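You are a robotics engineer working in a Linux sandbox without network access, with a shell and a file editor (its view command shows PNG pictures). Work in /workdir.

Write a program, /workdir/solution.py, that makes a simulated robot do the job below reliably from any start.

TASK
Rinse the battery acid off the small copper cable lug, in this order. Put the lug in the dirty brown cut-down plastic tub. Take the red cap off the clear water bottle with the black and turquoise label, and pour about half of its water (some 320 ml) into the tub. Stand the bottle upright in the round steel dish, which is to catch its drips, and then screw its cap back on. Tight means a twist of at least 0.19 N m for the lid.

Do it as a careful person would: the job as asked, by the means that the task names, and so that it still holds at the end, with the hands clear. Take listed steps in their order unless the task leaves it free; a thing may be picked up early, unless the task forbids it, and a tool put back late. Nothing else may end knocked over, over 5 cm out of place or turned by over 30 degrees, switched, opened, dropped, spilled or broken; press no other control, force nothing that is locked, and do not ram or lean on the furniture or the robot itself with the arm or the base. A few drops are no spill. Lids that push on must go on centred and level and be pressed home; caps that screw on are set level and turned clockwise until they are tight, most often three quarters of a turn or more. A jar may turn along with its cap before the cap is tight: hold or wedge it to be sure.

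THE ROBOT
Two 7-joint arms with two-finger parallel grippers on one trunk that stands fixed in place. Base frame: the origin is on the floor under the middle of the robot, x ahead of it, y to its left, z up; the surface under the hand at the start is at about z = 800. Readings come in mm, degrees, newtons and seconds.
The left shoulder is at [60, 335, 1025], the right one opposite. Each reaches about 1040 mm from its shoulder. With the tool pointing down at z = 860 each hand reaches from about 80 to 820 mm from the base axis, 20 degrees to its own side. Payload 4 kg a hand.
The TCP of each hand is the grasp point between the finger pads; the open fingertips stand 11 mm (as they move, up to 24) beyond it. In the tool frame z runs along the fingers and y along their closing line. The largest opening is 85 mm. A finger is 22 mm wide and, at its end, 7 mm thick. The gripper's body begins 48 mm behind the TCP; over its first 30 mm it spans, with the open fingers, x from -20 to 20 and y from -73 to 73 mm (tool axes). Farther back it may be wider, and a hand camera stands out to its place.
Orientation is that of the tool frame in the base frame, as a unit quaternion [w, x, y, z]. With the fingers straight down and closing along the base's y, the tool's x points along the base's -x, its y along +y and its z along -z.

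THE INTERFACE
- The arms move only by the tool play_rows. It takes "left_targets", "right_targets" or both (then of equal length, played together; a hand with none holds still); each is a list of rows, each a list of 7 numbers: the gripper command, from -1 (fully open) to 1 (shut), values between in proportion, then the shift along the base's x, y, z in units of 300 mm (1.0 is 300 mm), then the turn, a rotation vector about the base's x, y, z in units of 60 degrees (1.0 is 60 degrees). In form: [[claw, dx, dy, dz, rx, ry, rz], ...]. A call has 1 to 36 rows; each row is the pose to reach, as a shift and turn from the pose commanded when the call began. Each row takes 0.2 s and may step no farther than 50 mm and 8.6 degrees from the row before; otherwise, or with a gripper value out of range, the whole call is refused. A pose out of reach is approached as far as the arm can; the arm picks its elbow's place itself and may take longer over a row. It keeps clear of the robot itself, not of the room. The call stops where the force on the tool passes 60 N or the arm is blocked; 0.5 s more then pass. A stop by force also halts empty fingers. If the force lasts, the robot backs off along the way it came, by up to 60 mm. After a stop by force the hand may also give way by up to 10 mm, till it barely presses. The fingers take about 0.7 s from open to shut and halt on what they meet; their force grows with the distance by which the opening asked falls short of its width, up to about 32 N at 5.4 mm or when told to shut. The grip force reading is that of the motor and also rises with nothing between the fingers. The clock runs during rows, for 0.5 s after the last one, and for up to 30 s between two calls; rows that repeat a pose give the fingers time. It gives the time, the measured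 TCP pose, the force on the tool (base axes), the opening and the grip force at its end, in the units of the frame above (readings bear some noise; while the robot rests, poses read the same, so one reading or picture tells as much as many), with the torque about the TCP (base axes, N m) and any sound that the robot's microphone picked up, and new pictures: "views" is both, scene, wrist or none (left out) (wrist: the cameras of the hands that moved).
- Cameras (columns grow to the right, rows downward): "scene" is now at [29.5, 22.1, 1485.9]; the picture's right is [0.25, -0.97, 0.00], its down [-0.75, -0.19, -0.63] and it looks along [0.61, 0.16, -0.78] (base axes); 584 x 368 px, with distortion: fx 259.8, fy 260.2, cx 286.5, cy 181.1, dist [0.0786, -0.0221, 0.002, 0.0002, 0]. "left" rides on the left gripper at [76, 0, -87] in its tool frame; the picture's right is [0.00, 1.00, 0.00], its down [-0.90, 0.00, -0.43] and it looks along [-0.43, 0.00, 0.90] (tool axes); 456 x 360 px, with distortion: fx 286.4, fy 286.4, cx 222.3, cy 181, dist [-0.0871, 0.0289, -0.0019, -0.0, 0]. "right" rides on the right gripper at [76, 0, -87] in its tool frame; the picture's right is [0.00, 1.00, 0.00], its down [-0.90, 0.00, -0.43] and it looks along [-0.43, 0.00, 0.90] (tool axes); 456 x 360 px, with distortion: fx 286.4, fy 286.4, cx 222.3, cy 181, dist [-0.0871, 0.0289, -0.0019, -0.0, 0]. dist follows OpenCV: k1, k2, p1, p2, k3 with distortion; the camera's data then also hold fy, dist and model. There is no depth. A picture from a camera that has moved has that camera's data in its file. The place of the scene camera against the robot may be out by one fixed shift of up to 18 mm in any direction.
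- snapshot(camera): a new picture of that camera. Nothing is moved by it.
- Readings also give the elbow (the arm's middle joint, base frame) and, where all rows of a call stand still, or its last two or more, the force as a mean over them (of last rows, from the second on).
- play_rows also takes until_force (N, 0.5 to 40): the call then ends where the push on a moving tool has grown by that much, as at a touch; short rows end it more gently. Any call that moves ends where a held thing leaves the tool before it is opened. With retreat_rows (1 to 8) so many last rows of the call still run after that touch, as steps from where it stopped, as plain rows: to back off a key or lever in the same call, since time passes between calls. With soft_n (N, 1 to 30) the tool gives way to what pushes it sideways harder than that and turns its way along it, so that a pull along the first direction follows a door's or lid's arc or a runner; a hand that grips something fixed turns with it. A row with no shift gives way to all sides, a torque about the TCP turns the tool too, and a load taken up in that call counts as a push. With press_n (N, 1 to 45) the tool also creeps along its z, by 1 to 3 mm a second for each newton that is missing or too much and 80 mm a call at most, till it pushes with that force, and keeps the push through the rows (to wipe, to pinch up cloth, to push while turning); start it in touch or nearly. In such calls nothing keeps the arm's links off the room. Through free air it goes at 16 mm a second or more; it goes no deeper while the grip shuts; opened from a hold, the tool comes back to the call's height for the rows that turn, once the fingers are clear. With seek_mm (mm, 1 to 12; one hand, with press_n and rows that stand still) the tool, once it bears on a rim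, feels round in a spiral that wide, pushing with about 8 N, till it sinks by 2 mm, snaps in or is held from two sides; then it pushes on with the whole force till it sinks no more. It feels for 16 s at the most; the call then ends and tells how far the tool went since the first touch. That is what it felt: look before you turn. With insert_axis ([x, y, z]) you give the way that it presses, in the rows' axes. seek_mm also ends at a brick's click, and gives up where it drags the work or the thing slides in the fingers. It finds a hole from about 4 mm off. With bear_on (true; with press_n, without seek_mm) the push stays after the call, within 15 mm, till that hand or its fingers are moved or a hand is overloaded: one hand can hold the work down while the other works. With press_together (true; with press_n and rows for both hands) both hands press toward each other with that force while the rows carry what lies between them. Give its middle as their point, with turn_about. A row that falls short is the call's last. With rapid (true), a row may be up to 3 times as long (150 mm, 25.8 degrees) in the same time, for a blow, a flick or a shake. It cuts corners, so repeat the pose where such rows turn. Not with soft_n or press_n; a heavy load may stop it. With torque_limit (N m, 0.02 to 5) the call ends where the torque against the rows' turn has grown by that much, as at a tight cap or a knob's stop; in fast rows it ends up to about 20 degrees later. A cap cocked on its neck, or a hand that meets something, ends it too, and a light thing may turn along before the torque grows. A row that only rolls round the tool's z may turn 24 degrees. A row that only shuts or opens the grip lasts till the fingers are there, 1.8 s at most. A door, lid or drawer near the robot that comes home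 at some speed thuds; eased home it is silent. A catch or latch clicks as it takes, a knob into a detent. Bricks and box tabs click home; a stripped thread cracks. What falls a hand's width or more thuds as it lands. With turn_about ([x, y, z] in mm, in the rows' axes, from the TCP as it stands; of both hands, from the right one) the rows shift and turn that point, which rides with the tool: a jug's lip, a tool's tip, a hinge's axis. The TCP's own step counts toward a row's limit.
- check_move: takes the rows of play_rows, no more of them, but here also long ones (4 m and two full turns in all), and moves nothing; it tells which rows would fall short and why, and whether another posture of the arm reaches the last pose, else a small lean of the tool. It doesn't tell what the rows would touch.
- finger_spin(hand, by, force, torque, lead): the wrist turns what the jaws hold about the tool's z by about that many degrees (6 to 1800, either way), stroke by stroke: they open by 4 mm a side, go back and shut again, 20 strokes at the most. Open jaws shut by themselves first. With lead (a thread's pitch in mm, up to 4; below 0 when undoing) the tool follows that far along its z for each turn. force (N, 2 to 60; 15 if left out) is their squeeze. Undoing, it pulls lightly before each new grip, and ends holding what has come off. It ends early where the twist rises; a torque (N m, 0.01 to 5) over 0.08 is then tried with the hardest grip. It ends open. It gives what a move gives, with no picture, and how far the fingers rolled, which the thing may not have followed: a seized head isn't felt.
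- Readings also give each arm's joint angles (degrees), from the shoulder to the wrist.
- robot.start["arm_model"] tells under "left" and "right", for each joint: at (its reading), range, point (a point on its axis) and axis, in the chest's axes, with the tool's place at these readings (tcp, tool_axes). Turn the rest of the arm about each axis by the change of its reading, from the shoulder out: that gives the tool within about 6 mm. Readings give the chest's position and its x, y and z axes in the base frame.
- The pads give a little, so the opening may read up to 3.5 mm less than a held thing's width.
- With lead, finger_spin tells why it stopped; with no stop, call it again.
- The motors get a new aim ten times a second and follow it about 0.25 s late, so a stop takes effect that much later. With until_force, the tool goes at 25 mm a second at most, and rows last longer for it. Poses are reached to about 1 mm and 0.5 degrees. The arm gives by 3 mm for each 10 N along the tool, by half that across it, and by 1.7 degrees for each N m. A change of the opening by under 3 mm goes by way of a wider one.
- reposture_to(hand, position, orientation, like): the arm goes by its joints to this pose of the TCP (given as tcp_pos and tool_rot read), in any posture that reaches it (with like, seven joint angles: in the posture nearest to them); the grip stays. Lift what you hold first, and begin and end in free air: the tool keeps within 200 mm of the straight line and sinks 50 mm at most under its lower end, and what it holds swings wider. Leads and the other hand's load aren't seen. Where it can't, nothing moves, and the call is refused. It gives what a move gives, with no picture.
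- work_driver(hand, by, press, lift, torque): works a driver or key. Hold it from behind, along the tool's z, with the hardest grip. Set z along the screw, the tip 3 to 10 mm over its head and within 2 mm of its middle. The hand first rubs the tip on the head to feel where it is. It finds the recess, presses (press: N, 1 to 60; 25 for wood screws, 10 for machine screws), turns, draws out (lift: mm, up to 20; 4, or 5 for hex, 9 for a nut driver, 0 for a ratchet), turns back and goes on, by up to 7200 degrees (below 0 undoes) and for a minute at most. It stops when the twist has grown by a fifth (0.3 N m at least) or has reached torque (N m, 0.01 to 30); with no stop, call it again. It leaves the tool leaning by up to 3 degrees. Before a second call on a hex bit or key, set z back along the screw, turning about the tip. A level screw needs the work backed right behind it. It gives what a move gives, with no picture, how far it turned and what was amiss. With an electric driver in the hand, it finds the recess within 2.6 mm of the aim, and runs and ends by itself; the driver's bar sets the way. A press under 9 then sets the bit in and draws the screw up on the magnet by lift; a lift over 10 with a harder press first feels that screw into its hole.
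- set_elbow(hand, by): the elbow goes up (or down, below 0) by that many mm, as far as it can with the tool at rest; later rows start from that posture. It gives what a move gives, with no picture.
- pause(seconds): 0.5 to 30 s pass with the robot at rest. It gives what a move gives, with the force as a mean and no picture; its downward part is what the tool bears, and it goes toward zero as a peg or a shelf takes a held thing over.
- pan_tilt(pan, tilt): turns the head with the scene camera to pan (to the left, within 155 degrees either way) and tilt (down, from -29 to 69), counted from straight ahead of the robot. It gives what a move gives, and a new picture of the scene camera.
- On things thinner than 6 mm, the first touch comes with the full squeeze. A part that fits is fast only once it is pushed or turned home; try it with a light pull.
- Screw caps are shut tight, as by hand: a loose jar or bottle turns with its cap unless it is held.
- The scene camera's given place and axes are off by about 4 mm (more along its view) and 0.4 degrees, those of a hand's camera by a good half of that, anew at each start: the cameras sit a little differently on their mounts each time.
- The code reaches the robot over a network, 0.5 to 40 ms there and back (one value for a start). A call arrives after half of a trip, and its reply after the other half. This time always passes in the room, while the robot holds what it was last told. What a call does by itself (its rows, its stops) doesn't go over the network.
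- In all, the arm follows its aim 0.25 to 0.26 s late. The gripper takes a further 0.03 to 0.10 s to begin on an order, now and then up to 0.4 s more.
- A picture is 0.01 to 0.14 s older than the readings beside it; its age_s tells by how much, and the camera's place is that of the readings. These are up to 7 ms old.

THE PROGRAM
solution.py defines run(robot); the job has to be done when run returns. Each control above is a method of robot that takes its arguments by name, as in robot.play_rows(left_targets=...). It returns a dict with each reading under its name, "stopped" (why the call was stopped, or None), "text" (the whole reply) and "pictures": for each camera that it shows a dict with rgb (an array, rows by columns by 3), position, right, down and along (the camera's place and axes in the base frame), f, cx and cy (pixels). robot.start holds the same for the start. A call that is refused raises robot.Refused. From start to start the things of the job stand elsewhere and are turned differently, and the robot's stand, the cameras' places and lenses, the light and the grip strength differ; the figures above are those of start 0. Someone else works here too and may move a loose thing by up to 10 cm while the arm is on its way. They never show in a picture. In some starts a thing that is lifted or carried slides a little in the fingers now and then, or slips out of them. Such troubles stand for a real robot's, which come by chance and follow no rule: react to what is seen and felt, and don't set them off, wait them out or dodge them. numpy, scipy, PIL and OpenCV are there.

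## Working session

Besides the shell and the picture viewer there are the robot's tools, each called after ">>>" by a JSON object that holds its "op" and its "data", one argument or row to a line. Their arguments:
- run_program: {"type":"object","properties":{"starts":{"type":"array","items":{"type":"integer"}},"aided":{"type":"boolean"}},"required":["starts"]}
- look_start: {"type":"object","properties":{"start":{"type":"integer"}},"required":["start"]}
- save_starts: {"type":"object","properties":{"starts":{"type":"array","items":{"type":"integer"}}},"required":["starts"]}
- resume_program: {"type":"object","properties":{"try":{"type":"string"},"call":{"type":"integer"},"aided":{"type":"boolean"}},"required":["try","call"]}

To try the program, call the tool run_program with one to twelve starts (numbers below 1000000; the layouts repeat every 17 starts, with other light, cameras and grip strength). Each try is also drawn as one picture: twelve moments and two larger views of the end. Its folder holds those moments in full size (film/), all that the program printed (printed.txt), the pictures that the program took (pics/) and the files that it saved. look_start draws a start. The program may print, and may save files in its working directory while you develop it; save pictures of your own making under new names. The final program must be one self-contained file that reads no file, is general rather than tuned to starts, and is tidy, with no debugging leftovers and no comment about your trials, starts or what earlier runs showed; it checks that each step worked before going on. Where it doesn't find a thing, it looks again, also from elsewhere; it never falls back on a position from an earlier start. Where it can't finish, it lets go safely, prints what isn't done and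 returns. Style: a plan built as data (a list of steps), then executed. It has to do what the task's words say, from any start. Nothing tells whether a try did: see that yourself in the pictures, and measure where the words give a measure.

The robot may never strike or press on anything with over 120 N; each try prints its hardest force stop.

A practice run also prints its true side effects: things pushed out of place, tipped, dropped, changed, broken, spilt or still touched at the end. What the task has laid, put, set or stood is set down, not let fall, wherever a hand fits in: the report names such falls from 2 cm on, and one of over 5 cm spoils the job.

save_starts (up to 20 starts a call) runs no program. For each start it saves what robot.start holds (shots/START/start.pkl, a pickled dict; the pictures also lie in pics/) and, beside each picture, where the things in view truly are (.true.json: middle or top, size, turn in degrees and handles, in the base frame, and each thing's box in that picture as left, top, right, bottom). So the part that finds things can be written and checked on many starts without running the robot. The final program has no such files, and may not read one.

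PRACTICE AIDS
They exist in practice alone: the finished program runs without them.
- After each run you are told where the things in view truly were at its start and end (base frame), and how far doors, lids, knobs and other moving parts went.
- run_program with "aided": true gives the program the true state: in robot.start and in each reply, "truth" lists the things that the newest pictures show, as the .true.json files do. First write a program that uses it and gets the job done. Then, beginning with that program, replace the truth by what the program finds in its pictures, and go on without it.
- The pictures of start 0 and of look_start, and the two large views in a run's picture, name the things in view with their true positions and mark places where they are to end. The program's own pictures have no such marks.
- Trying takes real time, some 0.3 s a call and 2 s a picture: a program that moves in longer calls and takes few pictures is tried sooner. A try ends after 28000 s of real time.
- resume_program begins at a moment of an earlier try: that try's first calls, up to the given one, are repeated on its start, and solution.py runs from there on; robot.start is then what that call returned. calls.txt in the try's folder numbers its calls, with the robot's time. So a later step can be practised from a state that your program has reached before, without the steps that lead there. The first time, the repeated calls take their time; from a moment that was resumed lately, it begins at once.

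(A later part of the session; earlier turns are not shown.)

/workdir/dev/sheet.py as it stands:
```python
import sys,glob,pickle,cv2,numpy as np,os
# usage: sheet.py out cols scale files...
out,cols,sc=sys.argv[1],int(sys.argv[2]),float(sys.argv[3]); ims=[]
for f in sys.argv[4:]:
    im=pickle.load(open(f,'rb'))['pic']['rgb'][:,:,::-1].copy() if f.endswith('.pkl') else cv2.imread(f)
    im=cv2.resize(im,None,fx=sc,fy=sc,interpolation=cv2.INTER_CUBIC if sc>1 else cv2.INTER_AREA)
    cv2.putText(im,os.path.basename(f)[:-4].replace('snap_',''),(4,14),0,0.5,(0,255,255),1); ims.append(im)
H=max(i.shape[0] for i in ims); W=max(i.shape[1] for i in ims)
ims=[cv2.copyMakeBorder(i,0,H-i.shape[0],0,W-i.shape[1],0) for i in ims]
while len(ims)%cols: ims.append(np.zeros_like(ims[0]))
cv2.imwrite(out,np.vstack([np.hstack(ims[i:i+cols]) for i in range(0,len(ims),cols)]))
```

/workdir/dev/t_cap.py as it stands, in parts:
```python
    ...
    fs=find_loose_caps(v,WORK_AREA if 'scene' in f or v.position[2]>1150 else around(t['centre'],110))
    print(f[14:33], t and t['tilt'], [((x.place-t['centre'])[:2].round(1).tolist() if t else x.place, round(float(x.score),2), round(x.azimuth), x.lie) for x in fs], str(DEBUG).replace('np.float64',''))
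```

>>> {"op": "run_program", "data": {
  "starts": [19,22,23,24,25,26,27,28,29,30,31,32],
  "aided": true
}}

```text
start 19: the program ran to its end; ended at 252 s after 151 calls; force stops 0; side effects: none; picture: runs/018_start19/film.png
truly, at the start (base frame, mm): cable lug middle [407.0, -317.0, 805.0], turned 176.0 degrees; cut-down tub middle [427.0, -41.0, 837.0], turned 105.0 degrees; deionised water bottle middle [469.0, 171.0, 921.0], turned -103.0 degrees; dish top [712.0, 148.0, 814.0], turned 100.0 degrees; lid middle [469.0, 171.0, 1035.0], turned -103.0 degrees
truly, at the end (base frame, mm): cut-down tub middle [427.0, -41.0, 837.0], turned 105.0 degrees; deionised water bottle middle [714.0, 150.0, 935.0], turned -127.0 degrees; dish top [712.0, 148.0, 814.0], turned 100.0 degrees; lid middle [714.0, 150.0, 1049.0], turned -118.0 degrees; scrap of emery cloth middle [712.0, -365.0, 806.0], its own corners [[696.0, -322.0, 805.0], [692.0, -407.0, 807.0], [729.0, -408.0, 806.0], [732.0, -324.0, 807.0]], 94% lying open; starter armature middle [791.0, -260.0, 834.0], turned -131.0 degrees; steel parts dish middle [712.0, 148.0, 821.0], turned 100.0 degrees; shift fork middle [817.0, -239.0, 868.0], turned to -0.0 degrees (shut 0.0, open 22.0); taped carton middle [755.0, -137.0, 818.0], turned -89.0 degrees; solenoid plunger middle [771.0, -355.0, 813.0], turned -80.0 degrees; tester switch middle [718.0, 332.0, 824.0], turned to -17.9 degrees (shut -18.0, open 18.0); centre plate middle [807.0, -241.0, 839.0], turned to 0.0 degrees (shut 0.0, open 360.0)
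truly, parts that move: centre plate turns from 0 (shut) to 360 (open) degrees: 0 at the start, 0 to 0 on the way, 0 at the end; drive pinion slides from 0 (shut) to 15 (open) mm: -0 at the start, -0 to -0 on the way, -0 at the end; tester switch turns from -18 (shut) to 18 (open) degrees: -17.9 at the start, -17.9 to -17.9 on the way, -17.9 at the end; growler switch turns from -18 (shut) to 18 (open) degrees: -17.9 at the start, -17.9 to -17.9 on the way, -17.9 at the end; spray trigger turns from 0 (shut) to 16 (open) degrees: -0 at the start, -0 to -0 on the way, -0 at the end; shift fork turns from 0 (shut) to 22 (open) degrees: -0 at the start, -0 to -0 on the way, -0 at the end
About 315 ml are in the tub.
The cap took 265 degrees and a twist of 0.65 N m.
The job is done.

start 22: the program ran to its end; ended at 251 s after 156 calls; force stops 0; side effects: none; picture: runs/018_start22/film.png
truly, at the start (base frame, mm): cable lug middle [494.0, -170.0, 805.0], turned -37.0 degrees; cut-down tub middle [441.0, 47.0, 837.0], turned -25.0 degrees; deionised water bottle middle [382.0, 310.0, 921.0], turned 47.0 degrees; dish top [652.0, 138.0, 814.0], turned 26.0 degrees; lid middle [382.0, 310.0, 1035.0], turned 47.0 degrees
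truly, at the end (base frame, mm): cut-down tub middle [443.0, 45.0, 837.0], turned -26.0 degrees; deionised water bottle middle [656.0, 139.0, 935.0], turned 13.0 degrees; dish top [652.0, 138.0, 814.0], turned 26.0 degrees; lid middle [656.0, 139.0, 1049.0], turned 13.0 degrees; scrap of emery cloth middle [712.0, -415.0, 806.0], its own corners [[696.0, -372.0, 805.0], [692.0, -457.0, 807.0], [729.0, -458.0, 806.0], [732.0, -374.0, 807.0]], 94% lying open; starter armature middle [791.0, -310.0, 834.0], turned -131.0 degrees; taped carton middle [755.0, -187.0, 818.0], turned -89.0 degrees; steel parts dish middle [652.0, 138.0, 821.0], turned 26.0 degrees; shift fork middle [817.0, -289.0, 868.0], turned to -0.0 degrees (shut 0.0, open 22.0); centre plate middle [807.0, -291.0, 839.0], turned to 0.0 degrees (shut 0.0, open 360.0); tester switch middle [718.0, 282.0, 824.0], turned to -17.9 degrees (shut -18.0, open 18.0)
truly, parts that move: centre plate turns from 0 (shut) to 360 (open) degrees: 0 at the start, 0 to 0 on the way, 0 at the end; tester switch turns from -18 (shut) to 18 (open) degrees: -17.9 at the start, -17.9 to -17.9 on the way, -17.9 at the end; growler switch turns from -18 (shut) to 18 (open) degrees: -17.9 at the start, -17.9 to -17.9 on the way, -17.9 at the end; drive pinion slides from 0 (shut) to 15 (open) mm: -0 at the start, -0 to -0 on the way, -0 at the end; shift fork turns from 0 (shut) to 22 (open) degrees: -0 at the start, -0 to -0 on the way, -0 at the end
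About 339 ml are in the tub.
The cap took 265 degrees and a twist of 0.50 N m.
The job is done.

start 23: the program ran to its end; ended at 249 s after 153 calls; force stops 0; side effects: none; picture: runs/018_start23/film.png
truly, at the start (base frame, mm): cable lug middle [469.0, -436.0, 805.0], turned -78.0 degrees; cut-down tub middle [518.0, -128.0, 837.0], turned 165.0 degrees; deionised water bottle middle [437.0, 363.0, 921.0], turned -131.0 degrees; dish top [655.0, 178.0, 814.0], turned 102.0 degrees; lid middle [437.0, 363.0, 1035.0], turned -131.0 degrees
truly, at the end (base frame, mm): cut-down tub middle [518.0, -128.0, 837.0], turned 165.0 degrees; deionised water bottle middle [658.0, 177.0, 935.0], turned -136.0 degrees; dish top [655.0, 178.0, 814.0], turned 102.0 degrees; lid middle [658.0, 177.0, 1049.0], turned -179.0 degrees; starter armature middle [741.0, -310.0, 834.0], turned -131.0 degrees; scrap of emery cloth middle [662.0, -415.0, 806.0], its own corners [[646.0, -372.0, 805.0], [642.0, -457.0, 807.0], [679.0, -458.0, 806.0], [682.0, -374.0, 807.0]], 94% lying open; taped carton middle [705.0, -187.0, 818.0], turned -89.0 degrees; shift fork middle [767.0, -289.0, 868.0], turned to -0.0 degrees (shut 0.0, open 22.0); centre plate middle [757.0, -291.0, 839.0], turned to 0.0 degrees (shut 0.0, open 360.0); solenoid plunger middle [721.0, -405.0, 813.0], turned -80.0 degrees; drive pinion middle [777.0, -268.0, 834.0], slid to -0.0 (shut 0.0, open 15.0); tester switch middle [668.0, 282.0, 824.0], turned to -17.9 degrees (shut -18.0, open 18.0); steel parts dish middle [655.0, 178.0, 821.0], turned 102.0 degrees
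truly, parts that move: shift fork turns from 0 (shut) to 22 (open) degrees: -0 at the start, -0 to -0 on the way, -0 at the end; centre plate turns from 0 (shut) to 360 (open) degrees: 0 at the start, 0 to 0 on the way, 0 at the end; drive pinion slides from 0 (shut) to 15 (open) mm: -0 at the start, -0 to -0 on the way, -0 at the end; tester switch turns from -18 (shut) to 18 (open) degrees: -17.9 at the start, -17.9 to -17.9 on the way, -17.9 at the end; growler switch turns from -18 (shut) to 18 (open) degrees: -17.9 at the start, -17.9 to -17.9 on the way, -17.9 at the end
About 310 ml are in the tub.
The cap took 277 degrees and a twist of 0.68 N m.
The job is done.

start 24: the program ran to its end; ended at 264 s after 158 calls; force stops 0; side effects: none; picture: runs/018_start24/film.png
truly, at the start (base frame, mm): cable lug middle [360.0, -52.0, 805.0], turned 112.0 degrees; cut-down tub middle [465.0, -331.0, 837.0], turned 51.0 degrees; deionised water bottle middle [448.0, 395.0, 921.0], turned -172.0 degrees; dish top [623.0, 40.0, 815.0], turned -34.0 degrees; lid middle [448.0, 395.0, 1035.0], turned -172.0 degrees; steel parts dish middle [623.0, 40.0, 822.0], turned -34.0 degrees
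truly, at the end (base frame, mm): cut-down tub middle [465.0, -329.0, 837.0], turned 52.0 degrees; deionised water bottle middle [620.0, 42.0, 936.0], turned 172.0 degrees; dish top [622.0, 40.0, 815.0], turned -35.0 degrees; lid middle [618.0, 43.0, 1050.0], turned 131.0 degrees; scrap of emery cloth middle [662.0, -415.0, 806.0], its own corners [[646.0, -372.0, 805.0], [642.0, -457.0, 807.0], [679.0, -458.0, 806.0], [682.0, -374.0, 807.0]], 94% lying open; starter armature middle [741.0, -310.0, 834.0], turned -131.0 degrees; shift fork middle [767.0, -288.0, 868.0], turned to -0.0 degrees (shut 0.0, open 22.0); taped carton middle [705.0, -187.0, 818.0], turned -89.0 degrees; centre plate middle [757.0, -291.0, 839.0], turned to 0.0 degrees (shut 0.0, open 360.0); solenoid plunger middle [722.0, -405.0, 813.0], turned -80.0 degrees; carbon brush middle [690.0, -472.0, 811.0], turned 10.0 degrees; drive pinion middle [777.0, -267.0, 834.0], slid to -0.0 (shut 0.0, open 15.0); steel parts dish middle [622.0, 40.0, 822.0], turned -35.0 degrees; carbon brush middle [678.0, -508.0, 811.0], turned -80.0 degrees; rubber ring middle [772.0, -383.0, 806.0], turned -90.0 degrees
truly, parts that move: tester switch turns from -18 (shut) to 18 (open) degrees: -17.9 at the start, -17.9 to -17.9 on the way, -17.9 at the end; centre plate turns from 0 (shut) to 360 (open) degrees: 0 at the start, 0 to 0 on the way, 0 at the end; shift fork turns from 0 (shut) to 22 (open) degrees: -0 at the start, -0 to -0 on the way, -0 at the end; drive pinion slides from 0 (shut) to 15 (open) mm: -0 at the start, -0 to -0 on the way, -0 at the end; spray trigger turns from 0 (shut) to 16 (open) degrees: -0 at the start, -0 to -0 on the way, -0 at the end; growler switch turns from -18 (shut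) to 18 (open) degrees: -17.9 at the start, -17.9 to -17.9 on the way, -17.9 at the end
About 328 ml are in the tub.
The cap took 263 degrees and a twist of 0.51 N m.
The job is done.

start 25: the program ran to its end; ended at 245 s after 151 calls; force stops 0; side effects: none; picture: runs/018_start25/film.png
truly, at the start (base frame, mm): cable lug middle [536.0, -330.0, 805.0], turned -73.0 degrees; cut-down tub middle [484.0, -203.0, 837.0], turned -90.0 degrees; deionised water bottle middle [478.0, 137.0, 921.0], turned -6.0 degrees; dish top [645.0, 92.0, 815.0], turned -168.0 degrees; lid middle [478.0, 137.0, 1035.0], turned -6.0 degrees; steel parts dish middle [645.0, 92.0, 822.0], turned -168.0 degrees
truly, at the end (base frame, mm): cut-down tub middle [483.0, -201.0, 837.0], turned -89.0 degrees; deionised water bottle middle [641.0, 97.0, 936.0], turned -28.0 degrees; dish top [647.0, 92.0, 815.0], turned -168.0 degrees; lid middle [639.0, 98.0, 1050.0], turned -23.0 degrees; scrap of emery cloth middle [662.0, -365.0, 806.0], its own corners [[646.0, -322.0, 805.0], [642.0, -407.0, 807.0], [679.0, -408.0, 806.0], [682.0, -324.0, 807.0]], 94% lying open; starter armature middle [741.0, -260.0, 834.0], turned -131.0 degrees; shift fork middle [767.0, -238.0, 868.0], turned to -0.0 degrees (shut 0.0, open 22.0); carbon brush middle [690.0, -422.0, 811.0], turned 10.0 degrees; centre plate middle [757.0, -241.0, 839.0], turned to 0.0 degrees (shut 0.0, open 360.0); solenoid plunger middle [722.0, -355.0, 813.0], turned -80.0 degrees; taped carton middle [705.0, -137.0, 818.0], turned -89.0 degrees; drive pinion middle [777.0, -217.0, 834.0], slid to -0.0 (shut 0.0, open 15.0); steel parts dish middle [647.0, 92.0, 822.0], turned -168.0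 degrees; rubber ring middle [772.0, -333.0, 806.0], turned -90.0 degrees; keeper sleeve middle [708.0, -498.0, 813.0], turned -90.0 degrees
truly, parts that move: shift fork turns from 0 (shut) to 22 (open) degrees: -0 at the start, -0 to -0 on the way, -0 at the end; centre plate turns from 0 (shut) to 360 (open) degrees: 0 at the start, 0 to 0 on the way, 0 at the end; drive pinion slides from 0 (shut) to 15 (open) mm: -0 at the start, -0 to -0 on the way, -0 at the end; spray trigger turns from 0 (shut) to 16 (open) degrees: -0 at the start, -0 to -0 on the way, -0 at the end; tester switch turns from -18 (shut) to 18 (open) degrees: -17.9 at the start, -17.9 to -17.9 on the way, -17.9 at the end; growler switch turns from -18 (shut) to 18 (open) degrees: -17.9 at the start, -17.9 to -17.9 on the way, -17.9 at the end
About 325 ml are in the tub.
The cap took 266 degrees and a twist of 0.45 N m.
The job is done.

start 26: the program ran to its end; ended at 256 s after 154 calls; force stops 0; side effects: none; picture: runs/018_start26/film.png
truly, at the start (base frame, mm): cable lug middle [475.0, -437.0, 805.0], turned 112.0 degrees; cut-down tub middle [475.0, -130.0, 837.0], turned 58.0 degrees; deionised water bottle middle [491.0, 22.0, 921.0], turned -151.0 degrees; dish top [650.0, 32.0, 815.0], turned 79.0 degrees; lid middle [491.0, 22.0, 1035.0], turned -151.0 degrees; steel parts dish middle [650.0, 32.0, 822.0], turned 79.0 degrees
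truly, at the end (base frame, mm): cut-down tub middle [474.0, -128.0, 837.0], turned 58.0 degrees; deionised water bottle middle [645.0, 30.0, 936.0], turned -175.0 degrees; lid middle [643.0, 31.0, 1050.0], turned -167.0 degrees; scrap of emery cloth middle [662.0, -415.0, 806.0], its own corners [[646.0, -372.0, 805.0], [642.0, -457.0, 807.0], [679.0, -458.0, 806.0], [682.0, -374.0, 807.0]], 94% lying open; starter armature middle [741.0, -310.0, 834.0], turned -131.0 degrees; shift fork middle [767.0, -289.0, 868.0], turned to -0.0 degrees (shut 0.0, open 22.0); taped carton middle [705.0, -187.0, 818.0], turned -89.0 degrees; centre plate middle [757.0, -291.0, 839.0], turned to 0.0 degrees (shut 0.0, open 360.0); solenoid plunger middle [721.0, -405.0, 813.0], turned -80.0 degrees; carbon brush middle [690.0, -472.0, 811.0], turned 10.0 degrees; drive pinion middle [777.0, -268.0, 834.0], slid to -0.0 (shut 0.0, open 15.0); carbon brush middle [678.0, -508.0, 811.0], turned -80.0 degrees; steel parts dish middle [650.0, 31.0, 822.0], turned 79.0 degrees; rubber ring middle [772.0, -383.0, 806.0], turned -90.0 degrees
truly, parts that move: shift fork turns from 0 (shut) to 22 (open) degrees: -0 at the start, -0 to -0 on the way, -0 at the end; centre plate turns from 0 (shut) to 360 (open) degrees: 0 at the start, 0 to 0 on the way, 0 at the end; drive pinion slides from 0 (shut) to 15 (open) mm: -0 at the start, -0 to -0 on the way, -0 at the end; tester switch turns from -18 (shut) to 18 (open) degrees: -17.9 at the start, -17.9 to -17.9 on the way, -17.9 at the end; growler switch turns from -18 (shut) to 18 (open) degrees: -17.9 at the start, -17.9 to -17.9 on the way, -17.9 at the end; spray trigger turns from 0 (shut) to 16 (open) degrees: -0 at the start,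 -0 to -0 on the way, -0 at the end
About 314 ml are in the tub.
The cap took 265 degrees and a twist of 0.52 N m.
The job is done.

start 27: the program ran to its end; ended at 245 s after 153 calls; force stops 0; side effects: none; picture: runs/018_start27/film.png
truly, at the start (base frame, mm): cable lug middle [462.0, -367.0, 805.0], turned -41.0 degrees; cut-down tub middle [533.0, 68.0, 837.0], turned -101.0 degrees; deionised water bottle middle [427.0, 232.0, 921.0], turned 32.0 degrees; dish top [721.0, 177.0, 814.0], turned -50.0 degrees; lid middle [427.0, 232.0, 1035.0], turned 32.0 degrees
truly, at the end (base frame, mm): cut-down tub middle [533.0, 69.0, 837.0], turned -101.0 degrees; deionised water bottle middle [717.0, 180.0, 935.0], turned 1.0 degrees; dish top [721.0, 177.0, 814.0], turned -50.0 degrees; lid middle [717.0, 180.0, 1049.0], turned 13.0 degrees; steel parts dish middle [721.0, 177.0, 821.0], turned -50.0 degrees; scrap of emery cloth middle [762.0, -315.0, 806.0], its own corners [[746.0, -272.0, 805.0], [742.0, -357.0, 807.0], [779.0, -358.0, 806.0], [782.0, -274.0, 807.0]], 94% lying open
truly, parts that move: centre plate turns from 0 (shut) to 360 (open) degrees: 0 at the start, 0 to 0 on the way, 0 at the end; tester switch turns from -18 (shut) to 18 (open) degrees: -17.9 at the start, -17.9 to -17.9 on the way, -17.9 at the end; drive pinion slides from 0 (shut) to 15 (open) mm: -0 at the start, -0 to -0 on the way, -0 at the end; growler switch turns from -18 (shut) to 18 (open) degrees: -17.9 at the start, -17.9 to -17.9 on the way, -17.9 at the end; shift fork turns from 0 (shut) to 22 (open) degrees: -0 at the start, -0 to -0 on the way, -0 at the end
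About 330 ml are in the tub.
The cap took 265 degrees and a twist of 0.56 N m.
The job is done.

start 28: the program ran to its end; ended at 257 s after 152 calls; force stops 0; side effects: none; picture: runs/018_start28/film.png
truly, at the start (base frame, mm): cable lug middle [597.0, -409.0, 805.0], turned -49.0 degrees; cut-down tub middle [483.0, -102.0, 837.0], turned 23.0 degrees; deionised water bottle middle [451.0, 165.0, 921.0], turned -157.0 degrees; dish top [671.0, 226.0, 814.0], turned -71.0 degrees; lid middle [451.0, 165.0, 1035.0], turned -157.0 degrees
truly, at the end (base frame, mm): cut-down tub middle [482.0, -102.0, 837.0], turned 23.0 degrees; deionised water bottle middle [671.0, 227.0, 935.0], turned 173.0 degrees; dish top [671.0, 226.0, 814.0], turned -71.0 degrees; lid middle [671.0, 227.0, 1049.0], turned -166.0 degrees; scrap of emery cloth middle [712.0, -365.0, 806.0], its own corners [[696.0, -322.0, 805.0], [692.0, -407.0, 807.0], [729.0, -408.0, 806.0], [732.0, -324.0, 807.0]], 94% lying open; starter armature middle [791.0, -260.0, 834.0], turned -131.0 degrees; steel parts dish middle [671.0, 226.0, 821.0], turned -71.0 degrees; shift fork middle [817.0, -239.0, 868.0], turned to -0.0 degrees (shut 0.0, open 22.0); tester switch middle [718.0, 332.0, 824.0], turned to -17.9 degrees (shut -18.0, open 18.0); taped carton middle [755.0, -137.0, 818.0], turned -89.0 degrees; solenoid plunger middle [771.0, -355.0, 813.0], turned -80.0 degrees; centre plate middle [807.0, -241.0, 839.0], turned to 0.0 degrees (shut 0.0, open 360.0)
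truly, parts that move: shift fork turns from 0 (shut) to 22 (open) degrees: -0 at the start, -0 to -0 on the way, -0 at the end; centre plate turns from 0 (shut) to 360 (open) degrees: 0 at the start, 0 to 0 on the way, 0 at the end; drive pinion slides from 0 (shut) to 15 (open) mm: -0 at the start, -0 to -0 on the way, -0 at the end; tester switch turns from -18 (shut) to 18 (open) degrees: -17.9 at the start, -17.9 to -17.9 on the way, -17.9 at the end; growler switch turns from -18 (shut) to 18 (open) degrees: -17.9 at the start, -17.9 to -17.9 on the way, -17.9 at the end
About 322 ml are in the tub.
The cap took 264 degrees and a twist of 0.64 N m.
The job is done.

start 29: the program ran to its end; ended at 276 s after 160 calls; force stops 0; side effects: none; picture: runs/018_start29/film.png
truly, at the start (base frame, mm): cable lug middle [485.0, -149.0, 805.0], turned -148.0 degrees; cut-down tub middle [417.0, 70.0, 837.0], turned -131.0 degrees; deionised water bottle middle [515.0, 210.0, 921.0], turned 0.0 degrees; dish top [675.0, 279.0, 814.0], turned 95.0 degrees; lid middle [515.0, 210.0, 1035.0], turned 0.0 degrees; tester switch middle [668.0, 382.0, 824.0], turned to -17.9 degrees (shut -18.0, open 18.0); steel parts dish middle [675.0, 279.0, 821.0], turned 95.0 degrees
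truly, at the end (base frame, mm): cut-down tub middle [418.0, 69.0, 837.0], turned -131.0 degrees; deionised water bottle middle [673.0, 283.0, 935.0], turned -11.0 degrees; dish top [675.0, 279.0, 814.0], turned 95.0 degrees; lid middle [673.0, 283.0, 1049.0], turned -14.0 degrees; scrap of emery cloth middle [662.0, -315.0, 806.0], its own corners [[646.0, -272.0, 805.0], [642.0, -357.0, 807.0], [679.0, -358.0, 806.0], [682.0, -274.0, 807.0]], 94% lying open; starter armature middle [741.0, -210.0, 834.0], turned -131.0 degrees; solenoid plunger middle [722.0, -305.0, 813.0], turned -80.0 degrees; shift fork middle [767.0, -188.0, 868.0], turned to -0.0 degrees (shut 0.0, open 22.0); centre plate middle [757.0, -191.0, 839.0], turned to 0.0 degrees (shut 0.0, open 360.0); keeper sleeve middle [708.0, -448.0, 813.0], turned -90.0 degrees; tester switch middle [668.0, 382.0, 824.0], turned to -17.9 degrees (shut -18.0, open 18.0); taped carton middle [705.0, -87.0, 818.0], turned -89.0 degrees; steel parts dish middle [675.0, 279.0, 821.0], turned 95.0 degrees; drive pinion middle [777.0, -167.0, 834.0], slid to -0.0 (shut 0.0, open 15.0); brush holder middle [758.0, -390.0, 810.0], turned -70.0 degrees; shaft cap middle [784.0, -320.0, 811.0], turned -90.0 degrees
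truly, parts that move: tester switch turns from -18 (shut) to 18 (open) degrees: -17.9 at the start, -17.9 to -17.9 on the way, -17.9 at the end; shift fork turns from 0 (shut) to 22 (open) degrees: -0 at the start, -0 to -0 on the way, -0 at the end; centre plate turns from 0 (shut) to 360 (open) degrees: 0 at the start, 0 to 0 on the way, 0 at the end; drive pinion slides from 0 (shut) to 15 (open) mm: -0 at the start, -0 to -0 on the way, -0 at the end; growler switch turns from -18 (shut) to 18 (open) degrees: -17.9 at the start, -17.9 to -17.9 on the way, -17.9 at the end
About 328 ml are in the tub.
The cap took 260 degrees and a twist of 0.57 N m.
The job is done.

start 30: the program ran to its end; ended at 289 s after 174 calls; force stops 0; side effects: none; picture: runs/018_start30/film.png
truly, at the start (base frame, mm): cable lug middle [502.0, 39.0, 805.0], turned 71.0 degrees; cut-down tub middle [577.0, -142.0, 837.0], turned 170.0 degrees; deionised water bottle middle [479.0, 337.0, 921.0], turned -68.0 degrees; dish top [652.0, 255.0, 814.0], turned 19.0 degrees; lid middle [479.0, 337.0, 1035.0], turned -68.0 degrees; steel parts dish middle [652.0, 255.0, 821.0], turned 19.0 degrees
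truly, at the end (base frame, mm): cut-down tub middle [577.0, -143.0, 837.0], turned 170.0 degrees; deionised water bottle middle [657.0, 253.0, 935.0], turned -70.0 degrees; dish top [652.0, 255.0, 814.0], turned 19.0 degrees; spray head middle [963.0, -188.0, 943.0], turned -104.0 degrees; shift fork middle [818.0, -239.0, 868.0], turned to -0.0 degrees (shut 0.0, open 22.0); centre plate middle [808.0, -242.0, 839.0], turned to 2.5 degrees (shut 0.0, open 360.0); drive pinion middle [829.0, -218.0, 834.0], slid to -0.0 (shut 0.0, open 15.0); spray bottle middle [964.0, -182.0, 907.0], turned -104.0 degrees; starter armature middle [792.0, -260.0, 834.0], turned -131.0 degrees; lid middle [791.0, -195.0, 811.0], turned 42.0 degrees; taped carton middle [755.0, -137.0, 818.0], turned -89.0 degrees; starter end cover middle [879.0, -322.0, 829.0], turned -88.0 degrees; bearing plate middle [880.0, -253.0, 808.0], turned -82.0 degrees; brush spring middle [911.0, -231.0, 809.0], turned -15.0 degrees; spring coil middle [916.0, -232.0, 809.0], slid to 0.0 (shut 0.0, open 5.0); carbon brush middle [910.0, -250.0, 811.0], turned -20.0 degrees
truly, parts that move: shift fork turns from 0 (shut) to 22 (open) degrees: -0 at the start, -0 to -0 on the way, -0 at the end; centre plate turns from 0 (shut) to 360 (open) degrees: 0 at the start, 0 to 2.5 on the way, 2.5 at the end; drive pinion slides from 0 (shut) to 15 (open) mm: -0 at the start, -0 to -0 on the way, -0 at the end; tester switch turns from -18 (shut) to 18 (open) degrees: -17.9 at the start, -17.9 to -17.9 on the way, -17.9 at the end; growler switch turns from -18 (shut) to 18 (open) degrees: -17.9 at the start, -17.9 to -17.9 on the way, -17.9 at the end; spray trigger turns from 0 (shut) to 16 (open) degrees: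 -0 at the start, -0 to -0 on the way, -0 at the end; spring coil slides from 0 (shut) to 5 (open) mm: 0 at the start, 0 to 0 on the way, 0 at the end
Tried to lift the bottle, but the cap slipped out of the fingers.
About 319 ml are in the tub.
Tried to pick up the cap from the bench, but something is in the way on the bench.
Tried to pick up the cap from the bench, but something is in the way on the bench.
Tried to pick up the cap from the bench, but something is in the way on the bench.
Tried to pick up the cap from the bench, but something is in the way on the bench.
Tried to let go, but the left hand did not get there: it fell short.
Not done: set the cap on the neck; screw the cap tight; take the hands away.

start 31: the program ran to its end; ended at 251 s after 152 calls; force stops 0; side effects: none; picture: runs/018_start31/film.png
truly, at the start (base frame, mm): cable lug middle [389.0, 57.0, 805.0], turned 42.0 degrees; cut-down tub middle [496.0, -33.0, 837.0], turned 21.0 degrees; deionised water bottle middle [372.0, 371.0, 921.0], turned -60.0 degrees; dish top [604.0, 228.0, 814.0], turned 111.0 degrees; lid middle [372.0, 371.0, 1035.0], turned -60.0 degrees; taped carton middle [705.0, -87.0, 818.0], turned -89.0 degrees; steel parts dish middle [604.0, 228.0, 821.0], turned 111.0 degrees; tester switch middle [668.0, 382.0, 824.0], turned to -17.9 degrees (shut -18.0, open 18.0)
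truly, at the end (base frame, mm): cut-down tub middle [497.0, -35.0, 837.0], turned 21.0 degrees; deionised water bottle middle [605.0, 228.0, 935.0], turned -71.0 degrees; dish top [604.0, 228.0, 814.0], turned 111.0 degrees; lid middle [605.0, 228.0, 1049.0], turned -97.0 degrees; scrap of emery cloth middle [662.0, -315.0, 806.0], its own corners [[646.0, -272.0, 805.0], [642.0, -357.0, 807.0], [679.0, -358.0, 806.0], [682.0, -274.0, 807.0]], 94% lying open; starter armature middle [741.0, -210.0, 834.0], turned -131.0 degrees; carbon brush middle [690.0, -372.0, 811.0], turned 10.0 degrees; carbon brush middle [678.0, -408.0, 811.0], turned -80.0 degrees; solenoid plunger middle [722.0, -305.0, 813.0], turned -80.0 degrees; shift fork middle [767.0, -188.0, 868.0], turned to -0.0 degrees (shut 0.0, open 22.0); centre plate middle [757.0, -191.0, 839.0], turned to 0.0 degrees (shut 0.0, open 360.0); keeper sleeve middle [708.0, -448.0, 813.0], turned -90.0 degrees; steel parts dish middle [604.0, 228.0, 821.0], turned 111.0 degrees; taped carton middle [705.0, -87.0, 818.0], turned -89.0 degrees; rubber ring middle [772.0, -283.0, 806.0], turned -90.0 degrees; drive pinion middle [777.0, -167.0, 834.0], slid to -0.0 (shut 0.0, open 15.0)
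truly, parts that move: tester switch turns from -18 (shut) to 18 (open) degrees: -17.9 at the start, -17.9 to -17.9 on the way, -17.9 at the end; shift fork turns from 0 (shut) to 22 (open) degrees: -0 at the start, -0 to -0 on the way, -0 at the end; centre plate turns from 0 (shut) to 360 (open) degrees: 0 at the start, 0 to 0 on the way, 0 at the end; drive pinion slides from 0 (shut) to 15 (open) mm: -0 at the start, -0 to -0 on the way, -0 at the end; spray trigger turns from 0 (shut) to 16 (open) degrees: -0 at the start, -0 to -0 on the way, -0 at the end; growler switch turns from -18 (shut) to 18 (open) degrees: -17.9 at the start, -17.9 to -17.9 on the way, -17.9 at the end
About 327 ml are in the tub.
The cap took 265 degrees and a twist of 0.54 N m.
The job is done.

start 32: the program ran to its end; ended at 250 s after 150 calls; force stops 0; side effects: none; picture: runs/018_start32/film.png
truly, at the start (base frame, mm): cable lug middle [593.0, -66.0, 805.0], turned -124.0 degrees; cut-down tub middle [490.0, 47.0, 837.0], turned 150.0 degrees; deionised water bottle middle [459.0, 225.0, 921.0], turned -105.0 degrees; dish top [708.0, 212.0, 814.0], turned -40.0 degrees; lid middle [459.0, 225.0, 1035.0], turned -105.0 degrees
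truly, at the end (base frame, mm): cut-down tub middle [535.0, 86.0, 837.0], turned 152.0 degrees; deionised water bottle middle [705.0, 214.0, 935.0], turned -124.0 degrees; dish top [708.0, 212.0, 814.0], turned -40.0 degrees; lid middle [705.0, 214.0, 1049.0], turned -124.0 degrees; scrap of emery cloth middle [762.0, -315.0, 806.0], its own corners [[746.0, -272.0, 805.0], [742.0, -357.0, 807.0], [779.0, -358.0, 806.0], [782.0, -274.0, 807.0]], 94% lying open; steel parts dish middle [708.0, 212.0, 821.0], turned -40.0 degrees
truly, parts that move: centre plate turns from 0 (shut) to 360 (open) degrees: 0 at the start, 0 to 0 on the way, 0 at the end; drive pinion slides from 0 (shut) to 15 (open) mm: -0 at the start, -0 to -0 on the way, -0 at the end; shift fork turns from 0 (shut) to 22 (open) degrees: -0 at the start, -0 to -0 on the way, -0 at the end; tester switch turns from -18 (shut) to 18 (open) degrees: -17.9 at the start, -17.9 to -17.9 on the way, -17.9 at the end; growler switch turns from -18 (shut) to 18 (open) degrees: -17.9 at the start, -17.9 to -17.9 on the way, -17.9 at the end
About 311 ml are in the tub.
The cap took 263 degrees and a twist of 0.48 N m.
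The job is done.
```

```bash
cd /workdir
python3 dev/brief.py 018 | cut -c1-260; sed -E 's/ T\[[^]]*\]//; s/np.float64//g; s/; (tub|dish|bottle)[^;]*//g; s/lug [^;]*;//; s/ e\[[^]]*\]//; s/ +/ /g' runs/018_start30/log.txt | awk '/lift the bottle/{p=1} /pour half/{p=0} /set the cap on/{p=1} p' | cut -c1-190 | head -70
```

```text
018_start19 captilt 0 slide 0: 315 ml | 265° 0.65 N m.
018_start22 captilt 0 slide 0.4: 339 ml | 265° 0.50 N m.
018_start23 captilt 1 slide 1.2: 310 ml | 277° 0.68 N m.
018_start24 captilt 1 slide 4.1: 328 ml | 263° 0.51 N m.
018_start25 captilt 1 slide 0.6: 325 ml | 266° 0.45 N m.
018_start26 captilt 1 slide 0.2: 314 ml | 265° 0.52 N m.
018_start27 captilt 0 slide 0: 330 ml | 265° 0.56 N m.
018_start28 captilt 1 slide 0.1: 322 ml | 264° 0.64 N m.
018_start29 captilt 3 slide 0.3: 328 ml | 260° 0.57 N m.
018_start30 captilt 0 slide 0.4: Tried to lift the bottle, but the cap slipped out of the fingers. | 319 ml | Tried to pick up the cap from the bench, but something is in the way on the bench. | Tried to pick up the cap from the bench, but something is in the 
018_start31 captilt 0 slide 0.1: 327 ml | 265° 0.54 N m.
018_start32 captilt 0 slide 0: <28s put the lug in the: tub [490  47]->[535  85]> | 311 ml | 263° 0.48 N m.
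===== lift the bottle
 114.4 play_r l 16 p[ 596.1 16.2 1230.1] w0.0/24 F[-0.6 0.2 -0.5] q[ 9 28 -45 50 28 79 -13]
 > heard: thud
 > stopped in row 16 (left hand): the held thing left the tool; the commanded pose is now the measured one
## Tried to lift the bottle, but the cap slipped out of the fingers.
 115.6 play_r l 1 p[ 596.1 16.1 1230.1] w49.7/0 F[0.5 0.5 0.5] q[ 9 28 -45 50 27 79 -13]
 118.7 play_r l 13 p[ 479.1 337. 1109.8] w49.7/0 F[ 0.5 0.7 -0.1] q[-34 -6 -28 107 -8 48 9]
 118.7 snap 15 left lug [ 571. -147. 809.] y20.0 t0
 121.9 play_r l 13 p[ 594.9 15. 1229.9] w49.7/0 F[-0.1 0.1 -0.1] q[ 9 28 -45 50 27 79 -13]
 123.4 play_r r 5 p[479.3 337.1 929.5] w69.8/25 F[ 0.4 -0.2 -6.5] q[ 19 70 -60 94 -7 -31 63]
 125.8 play_r r 9 p[ 478.7 337. 1026.9] w69.8/24 F[-0.1 -0.4 -5.8] q[ 20 57 -58 92 -18 -22 63]
 125.8 snap 16 right lug [ 571. -147. 809.] y20.0 t0
 gauge right 0.0 true -0.1
[126s/145] lift_bottle True
===== set the cap on the neck
===== pick up the cap from the bench
 196.3 play_r r 1 p[655.9 252.3 918.7] w84.7/0 F[-0.1 -0.2 0.7] q[ 6 76 -62 79 2 -13 63]
 198.8 play_r r 10 p[609.8 154.1 954.8] w84.7/0 F[-0.6 0. -0.2] q[ -8 69 -66 99 3 -19 61]
 200.4 play_r r 5 p[ 610. 153.5 1101. ] w84.7/0 F[ 0.1 0.5 -0.3] q[ -9 50 -66 93 -6 -4 52]
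 204.1 play_r r 16 p[ 449.6 -280. 1100.2] w84.7/0 F[0.5 0.6 0.4] q[-73 72 -97 96 2 67 77]
 206.1 play_r r 7 p[ 448.6 -490.5 1099.5] w84.7/0 F[ 0.4 -0.3 0. ] q[-76 76 -95 64 6 103 83]
 206.8 play_r l 1 p[ 580. 395.1 1229.1] w49.7/0 F[ 0.7 -0.3 0.1] q[-36 11 -37 71 9 70 -5]
 209.7 play_r l 12 p[ 514.4 65.3 1228.6] w49.7/0 F[-0.6 -0.5 0.2] q[ -8 14 -52 70 16 72 -10]
 209.7 snap 32 left lug [ 571. -147. 809.] y20.0 t0
 spot cap None ERR None shift [-0.7 -2.3 -0.4]
 213.5 play_r l 16 p[ 400.1 500.9 1228.9] w49.7/0 F[-1.1 0.2 -0.1] q[-45 -11 -12 90 -7 71 9]
 214.7 snap 33 scene tub [ 577. -143. 837.] y170.0 t0
 219.3 play_r l 20 p[ 596.4 -62.3 1228.8] w49.7/0 F[ 0.9 0.2 -0.4] q[ 20 36 -48 37 35 85 -12]
 219.3 snap 34 left tub [ 577. -143. 837.] y170.0 t0
 spot cap (array([ 794.6, -198.5, 814. ]), 0.67, -124, 'upright') ERR [ 3.6 -3.5] shift [-0.7 -2.3 -0.4]
 222.7 play_r l 14 p[ 788.5 -193. 899. ] w49.7/0 F[-0.1 -0.1 0.6] q[ 25 68 -37 42 51 34 -22]
 222.7 snap 35 left tub [ 577. -143. 837.] y170.0 t0; lid [ 791. -195. 811.] y42.0 t0
 spot cap (array([ 791.8, -195.6, 814. ]), 0.67, -134, 'upright') ERR [ 0.8 -0.6] shift [-0.7 -2.3 -0.4]
 223.9 play_r l 2 p[ 785.2 -189.9 899.5] w49.7/0 F[ 0.4 0.3 -0.2] q[ 24 67 -36 44 51 33 -24]
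 226.4 play_r l 13 {'until_force': 3} p[ 784.7 -190.3 867.5] w49.7/0 F[-0.5 0.2 0.6] q[ 24 69 -35 46 54 30 -27]
 > stopped in row 10 (left hand): the force on the tool changed by as much as was asked; the commanded pose now lies on the row's line, as far along as the tool got
 227.6 play_r l 3 p[ 785.1 -189.9 900.8] w49.7/0 F[-0.5 0.7 -0.4] q[ 24 67 -37 44 52 33 -24]
## Tried to pick up the cap from the bench, but something is in the way on the bench.
 229.6 play_r l 7 p[ 785.5 -189.7 1100. ] w49.7/0 F[ 0. -0.3 0.2] q[ 35 66 -43 2 42 67 0]
 230.4 play_r r 1 p[ 448.6 -490.3 1099.7] w84.7/0 F[-0.2 -0.7 0.5] q[-76 76 -95 64 6 103 83]
 232.3 play_r r 7 p[ 448.2 -280.8 1099.7] w84.7/0 F[-0.1 -0.7 0. ] q[-73 71 -97 96 2 67 77]
 234.2 play_r r 7 p[ 448.1 -491.1 1099.1] w84.7/0 F[-0.7 0.4 0.4] q[-76 76 -95 64 6 103 83]
 235.0 play_r l 1 p[ 785.6 -189.6 1100.4] w49.7/0 F[ 0.2 -0.2 0.4] q[ 35 67 -43 1 42 67 0]
 237.3 play_r l 9 p[ 601.5 -57.5 1229.8] w49.7/0 F[-0.8 0.1 -0.4] q[ 20 37 -50 37 37 85 -13]
 237.3 snap 36 left tub [ 577. -143. 837.] y170.0 t0
 spot cap (array([ 795.1, -198.4, 814. ]), 0.67, -122, 'upright') ERR [ 4.1 -3.4] shift [-0.7 -2.3 -0.4]
 240.7 play_r l 14 p[ 789.1 -193.7 899.7] w49.7/0 F[-0.2 -0.8 0.3] q[ 25 69 -38 42 53 35 -24]
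 240.7 snap 37 left tub [ 577. -143. 837.] y170.0 t0; lid [ 791. -195. 811.] y42.0 t0
 spot cap (array([ 791.3, -195.2, 814. ]), 0.7, 174, 'upright') ERR [ 0.3 -0.2] shift [-0.7 -2.3 -0.4]
 241.8 play_r l 2 p[ 785.1 -190.3 900.9] w49.7/0 F[-0.1 -0.3 -0.3] q[ 24 68 -38 44 54 34 -26]
 244.8 play_r l 13 {'until_force': 3} p[ 783.8 -190.9 862.6] w50.0/1 F[-1.2 -1.2 -0.4] q[ 25 69 -34 46 55 29 -29]
 > stopped in row 12 (left hand): the force on the tool changed by as much as was asked; the commanded pose now lies on the row's line, as far along as the tool got
 246.0 play_r l 3 p[ 784.7 -190. 900. ] w49.2/0 F[-1.4 -1.3 0.6] q[ 24 67 -37 44 53 33 -25]
## Tried to pick up the cap from the bench, but something is in the way on the bench.
 247.9 play_r l 7 p[ 784.8 -190.3 1100.8] w49.2/0 F[-0.1 0.3 0.3] q[ 35 66 -43 4 43 66 -1]
 248.7 play_r r 1 p[ 448.3 -490.9 1099.3] w84.7/0 F[0.1 0.5 0.4] q[-76 76 -95 64 6 103 83]
 250.6 play_r r 7 p[ 448. -281. 1099.1] w84.7/0 F[ 0.3 -0.2 0.2] q[-73 71 -96 97 2 67 78]
 252.5 play_r r 7 p[ 448. -491.7 1099.7] w84.7/0 F[ 0.6 0.9 -0.6] q[-76 76 -95 64 6 103 83]
 253.3 play_r l 1 p[ 785.1 -190.3 1099.8] w49.2/0 F[-0.2 -0.4 -0.6] q[ 35 66 -43 4 43 66 -1]
 255.6 play_r l 9 p[ 601.6 -55.7 1229.7] w49.2/0 F[-0.4 -0.1 -0.6] q[ 19 36 -49 38 36 84 -13]
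 255.6 snap 38 left tub [ 577. -143. 837.] y170.0 t0
 spot cap (array([ 795., -199., 814.]), 0.67, -126, 'upright') ERR [ 4. -4.] shift [-0.7 -2.3 -0.4]
 259.2 play_r l 14 p[ 789.3 -193.2 900.9] w49.2/0 F[-0.9 0.2 0.2] q[ 25 68 -37 42 52 34 -24]
 259.2 snap 39 left tub [ 577. -143. 837.] y170.0 t0; lid [ 791. -195. 811.] y42.0 t0
 spot cap (array([ 791.2, -195. , 814. ]), 0.7, 172, 'upright') ERR [0.2 0. ] shift [-0.7 -2.3 -0.4]
 260.3 play_r l 2 p[ 786.4 -189.5 900.2] w49.2/0 F[-0.3 0.4 -0.2] q[ 24 67 -37 44 52 33 -25]
 263.0 play_r l 13 {'until_force': 3} p[ 786.7 -189.6 867.9] w50.0/0 F[-0.2 0.5 -0.8] q[ 24 70 -36 45 55 30 -28]
 > stopped in row 11 (left hand): the force on the tool changed by as much as was asked; the commanded pose now lies on the row's line, as far along as the tool got
 264.2 play_r l 3 p[ 786.3 -189.8 900.8] w50.1/0 F[-0.2 0. 0. ] q[ 24 68 -38 44 53 34 -25]
## Tried to pick up the cap from the bench, but something is in the way on the bench.
```

View /workdir/runs/018_start30/film.png

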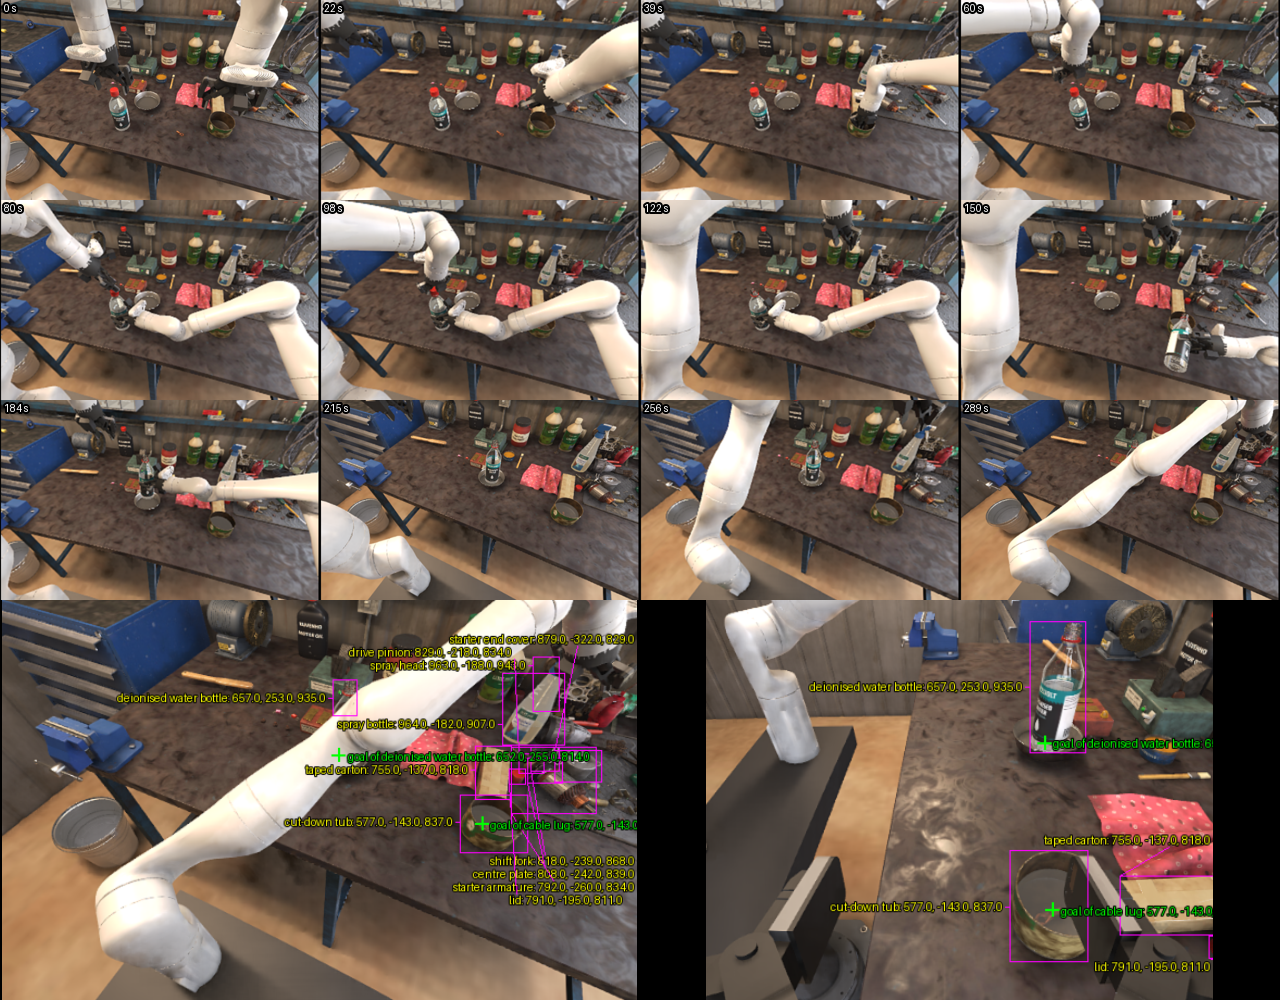

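```bash
cd /workdir && python3 dev/sheet.py view/a.png 2 1.3 runs/018_start30/snap_03[45]_*.pkl; tail -12 runs/018_start30/log.txt | sed -E 's/ T\[[^]]*\]//; s/ +/ /g' | cut -c1-170
```

```text
 > stopped in row 11 (left hand): the force on the tool changed by as much as was asked; the commanded pose now lies on the row's line, as far along as the tool got
 282.6 play_r l 3 p[ 784. -190.4 900. ] w49.7/0 e[ 415 176 1188] F[ 0.6 0.5 -0.2] q[ 24 67 -38 44 55 34 -26]
## Tried to pick up the cap from the bench, but something is in the way on the bench.
[283s/871] pick_up_cap False
[283s/871] set_cap_on_neck False
 284.6 play_r l 7 p[ 783.9 -191.3 1100.2] w49.7/0 e[ 377 121 1200] F[ 0.5 0.2 -0.5] q[ 34 66 -44 5 44 66 -2]
 285.5 play_r l 1 p[ 785. -190.8 1100.6] w59.7/0 e[ 380 118 1200] F[ 0.1 -0.9 0.3] q[ 35 66 -44 4 44 66 -1]
 286.2 play_r l 5 p[ 783.5 -189.7 1107.3] w59.7/0 e[ 375 114 1198] F[ 0.3 0.7 -1.1] q[ 36 66 -44 1 44 68 0]
## Tried to let go, but the left hand did not get there: it fell short.
 287.0 play_r r 1 p[ 447.5 -491.5 1101.2] w84.7/0 e[ 144 -727 1133] F[-0.7 0.6 0.1] q[-76 76 -95 64 5 103 83]
 288.9 play_r r 7 p[ 447.4 -281.5 1101.6] w84.7/0 e[ 162 -714 1171] F[0. 1. 0.4] q[-73 71 -96 96 2 67 78]
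## Not done: set the cap on the neck; screw the cap tight; take the hands away.
```

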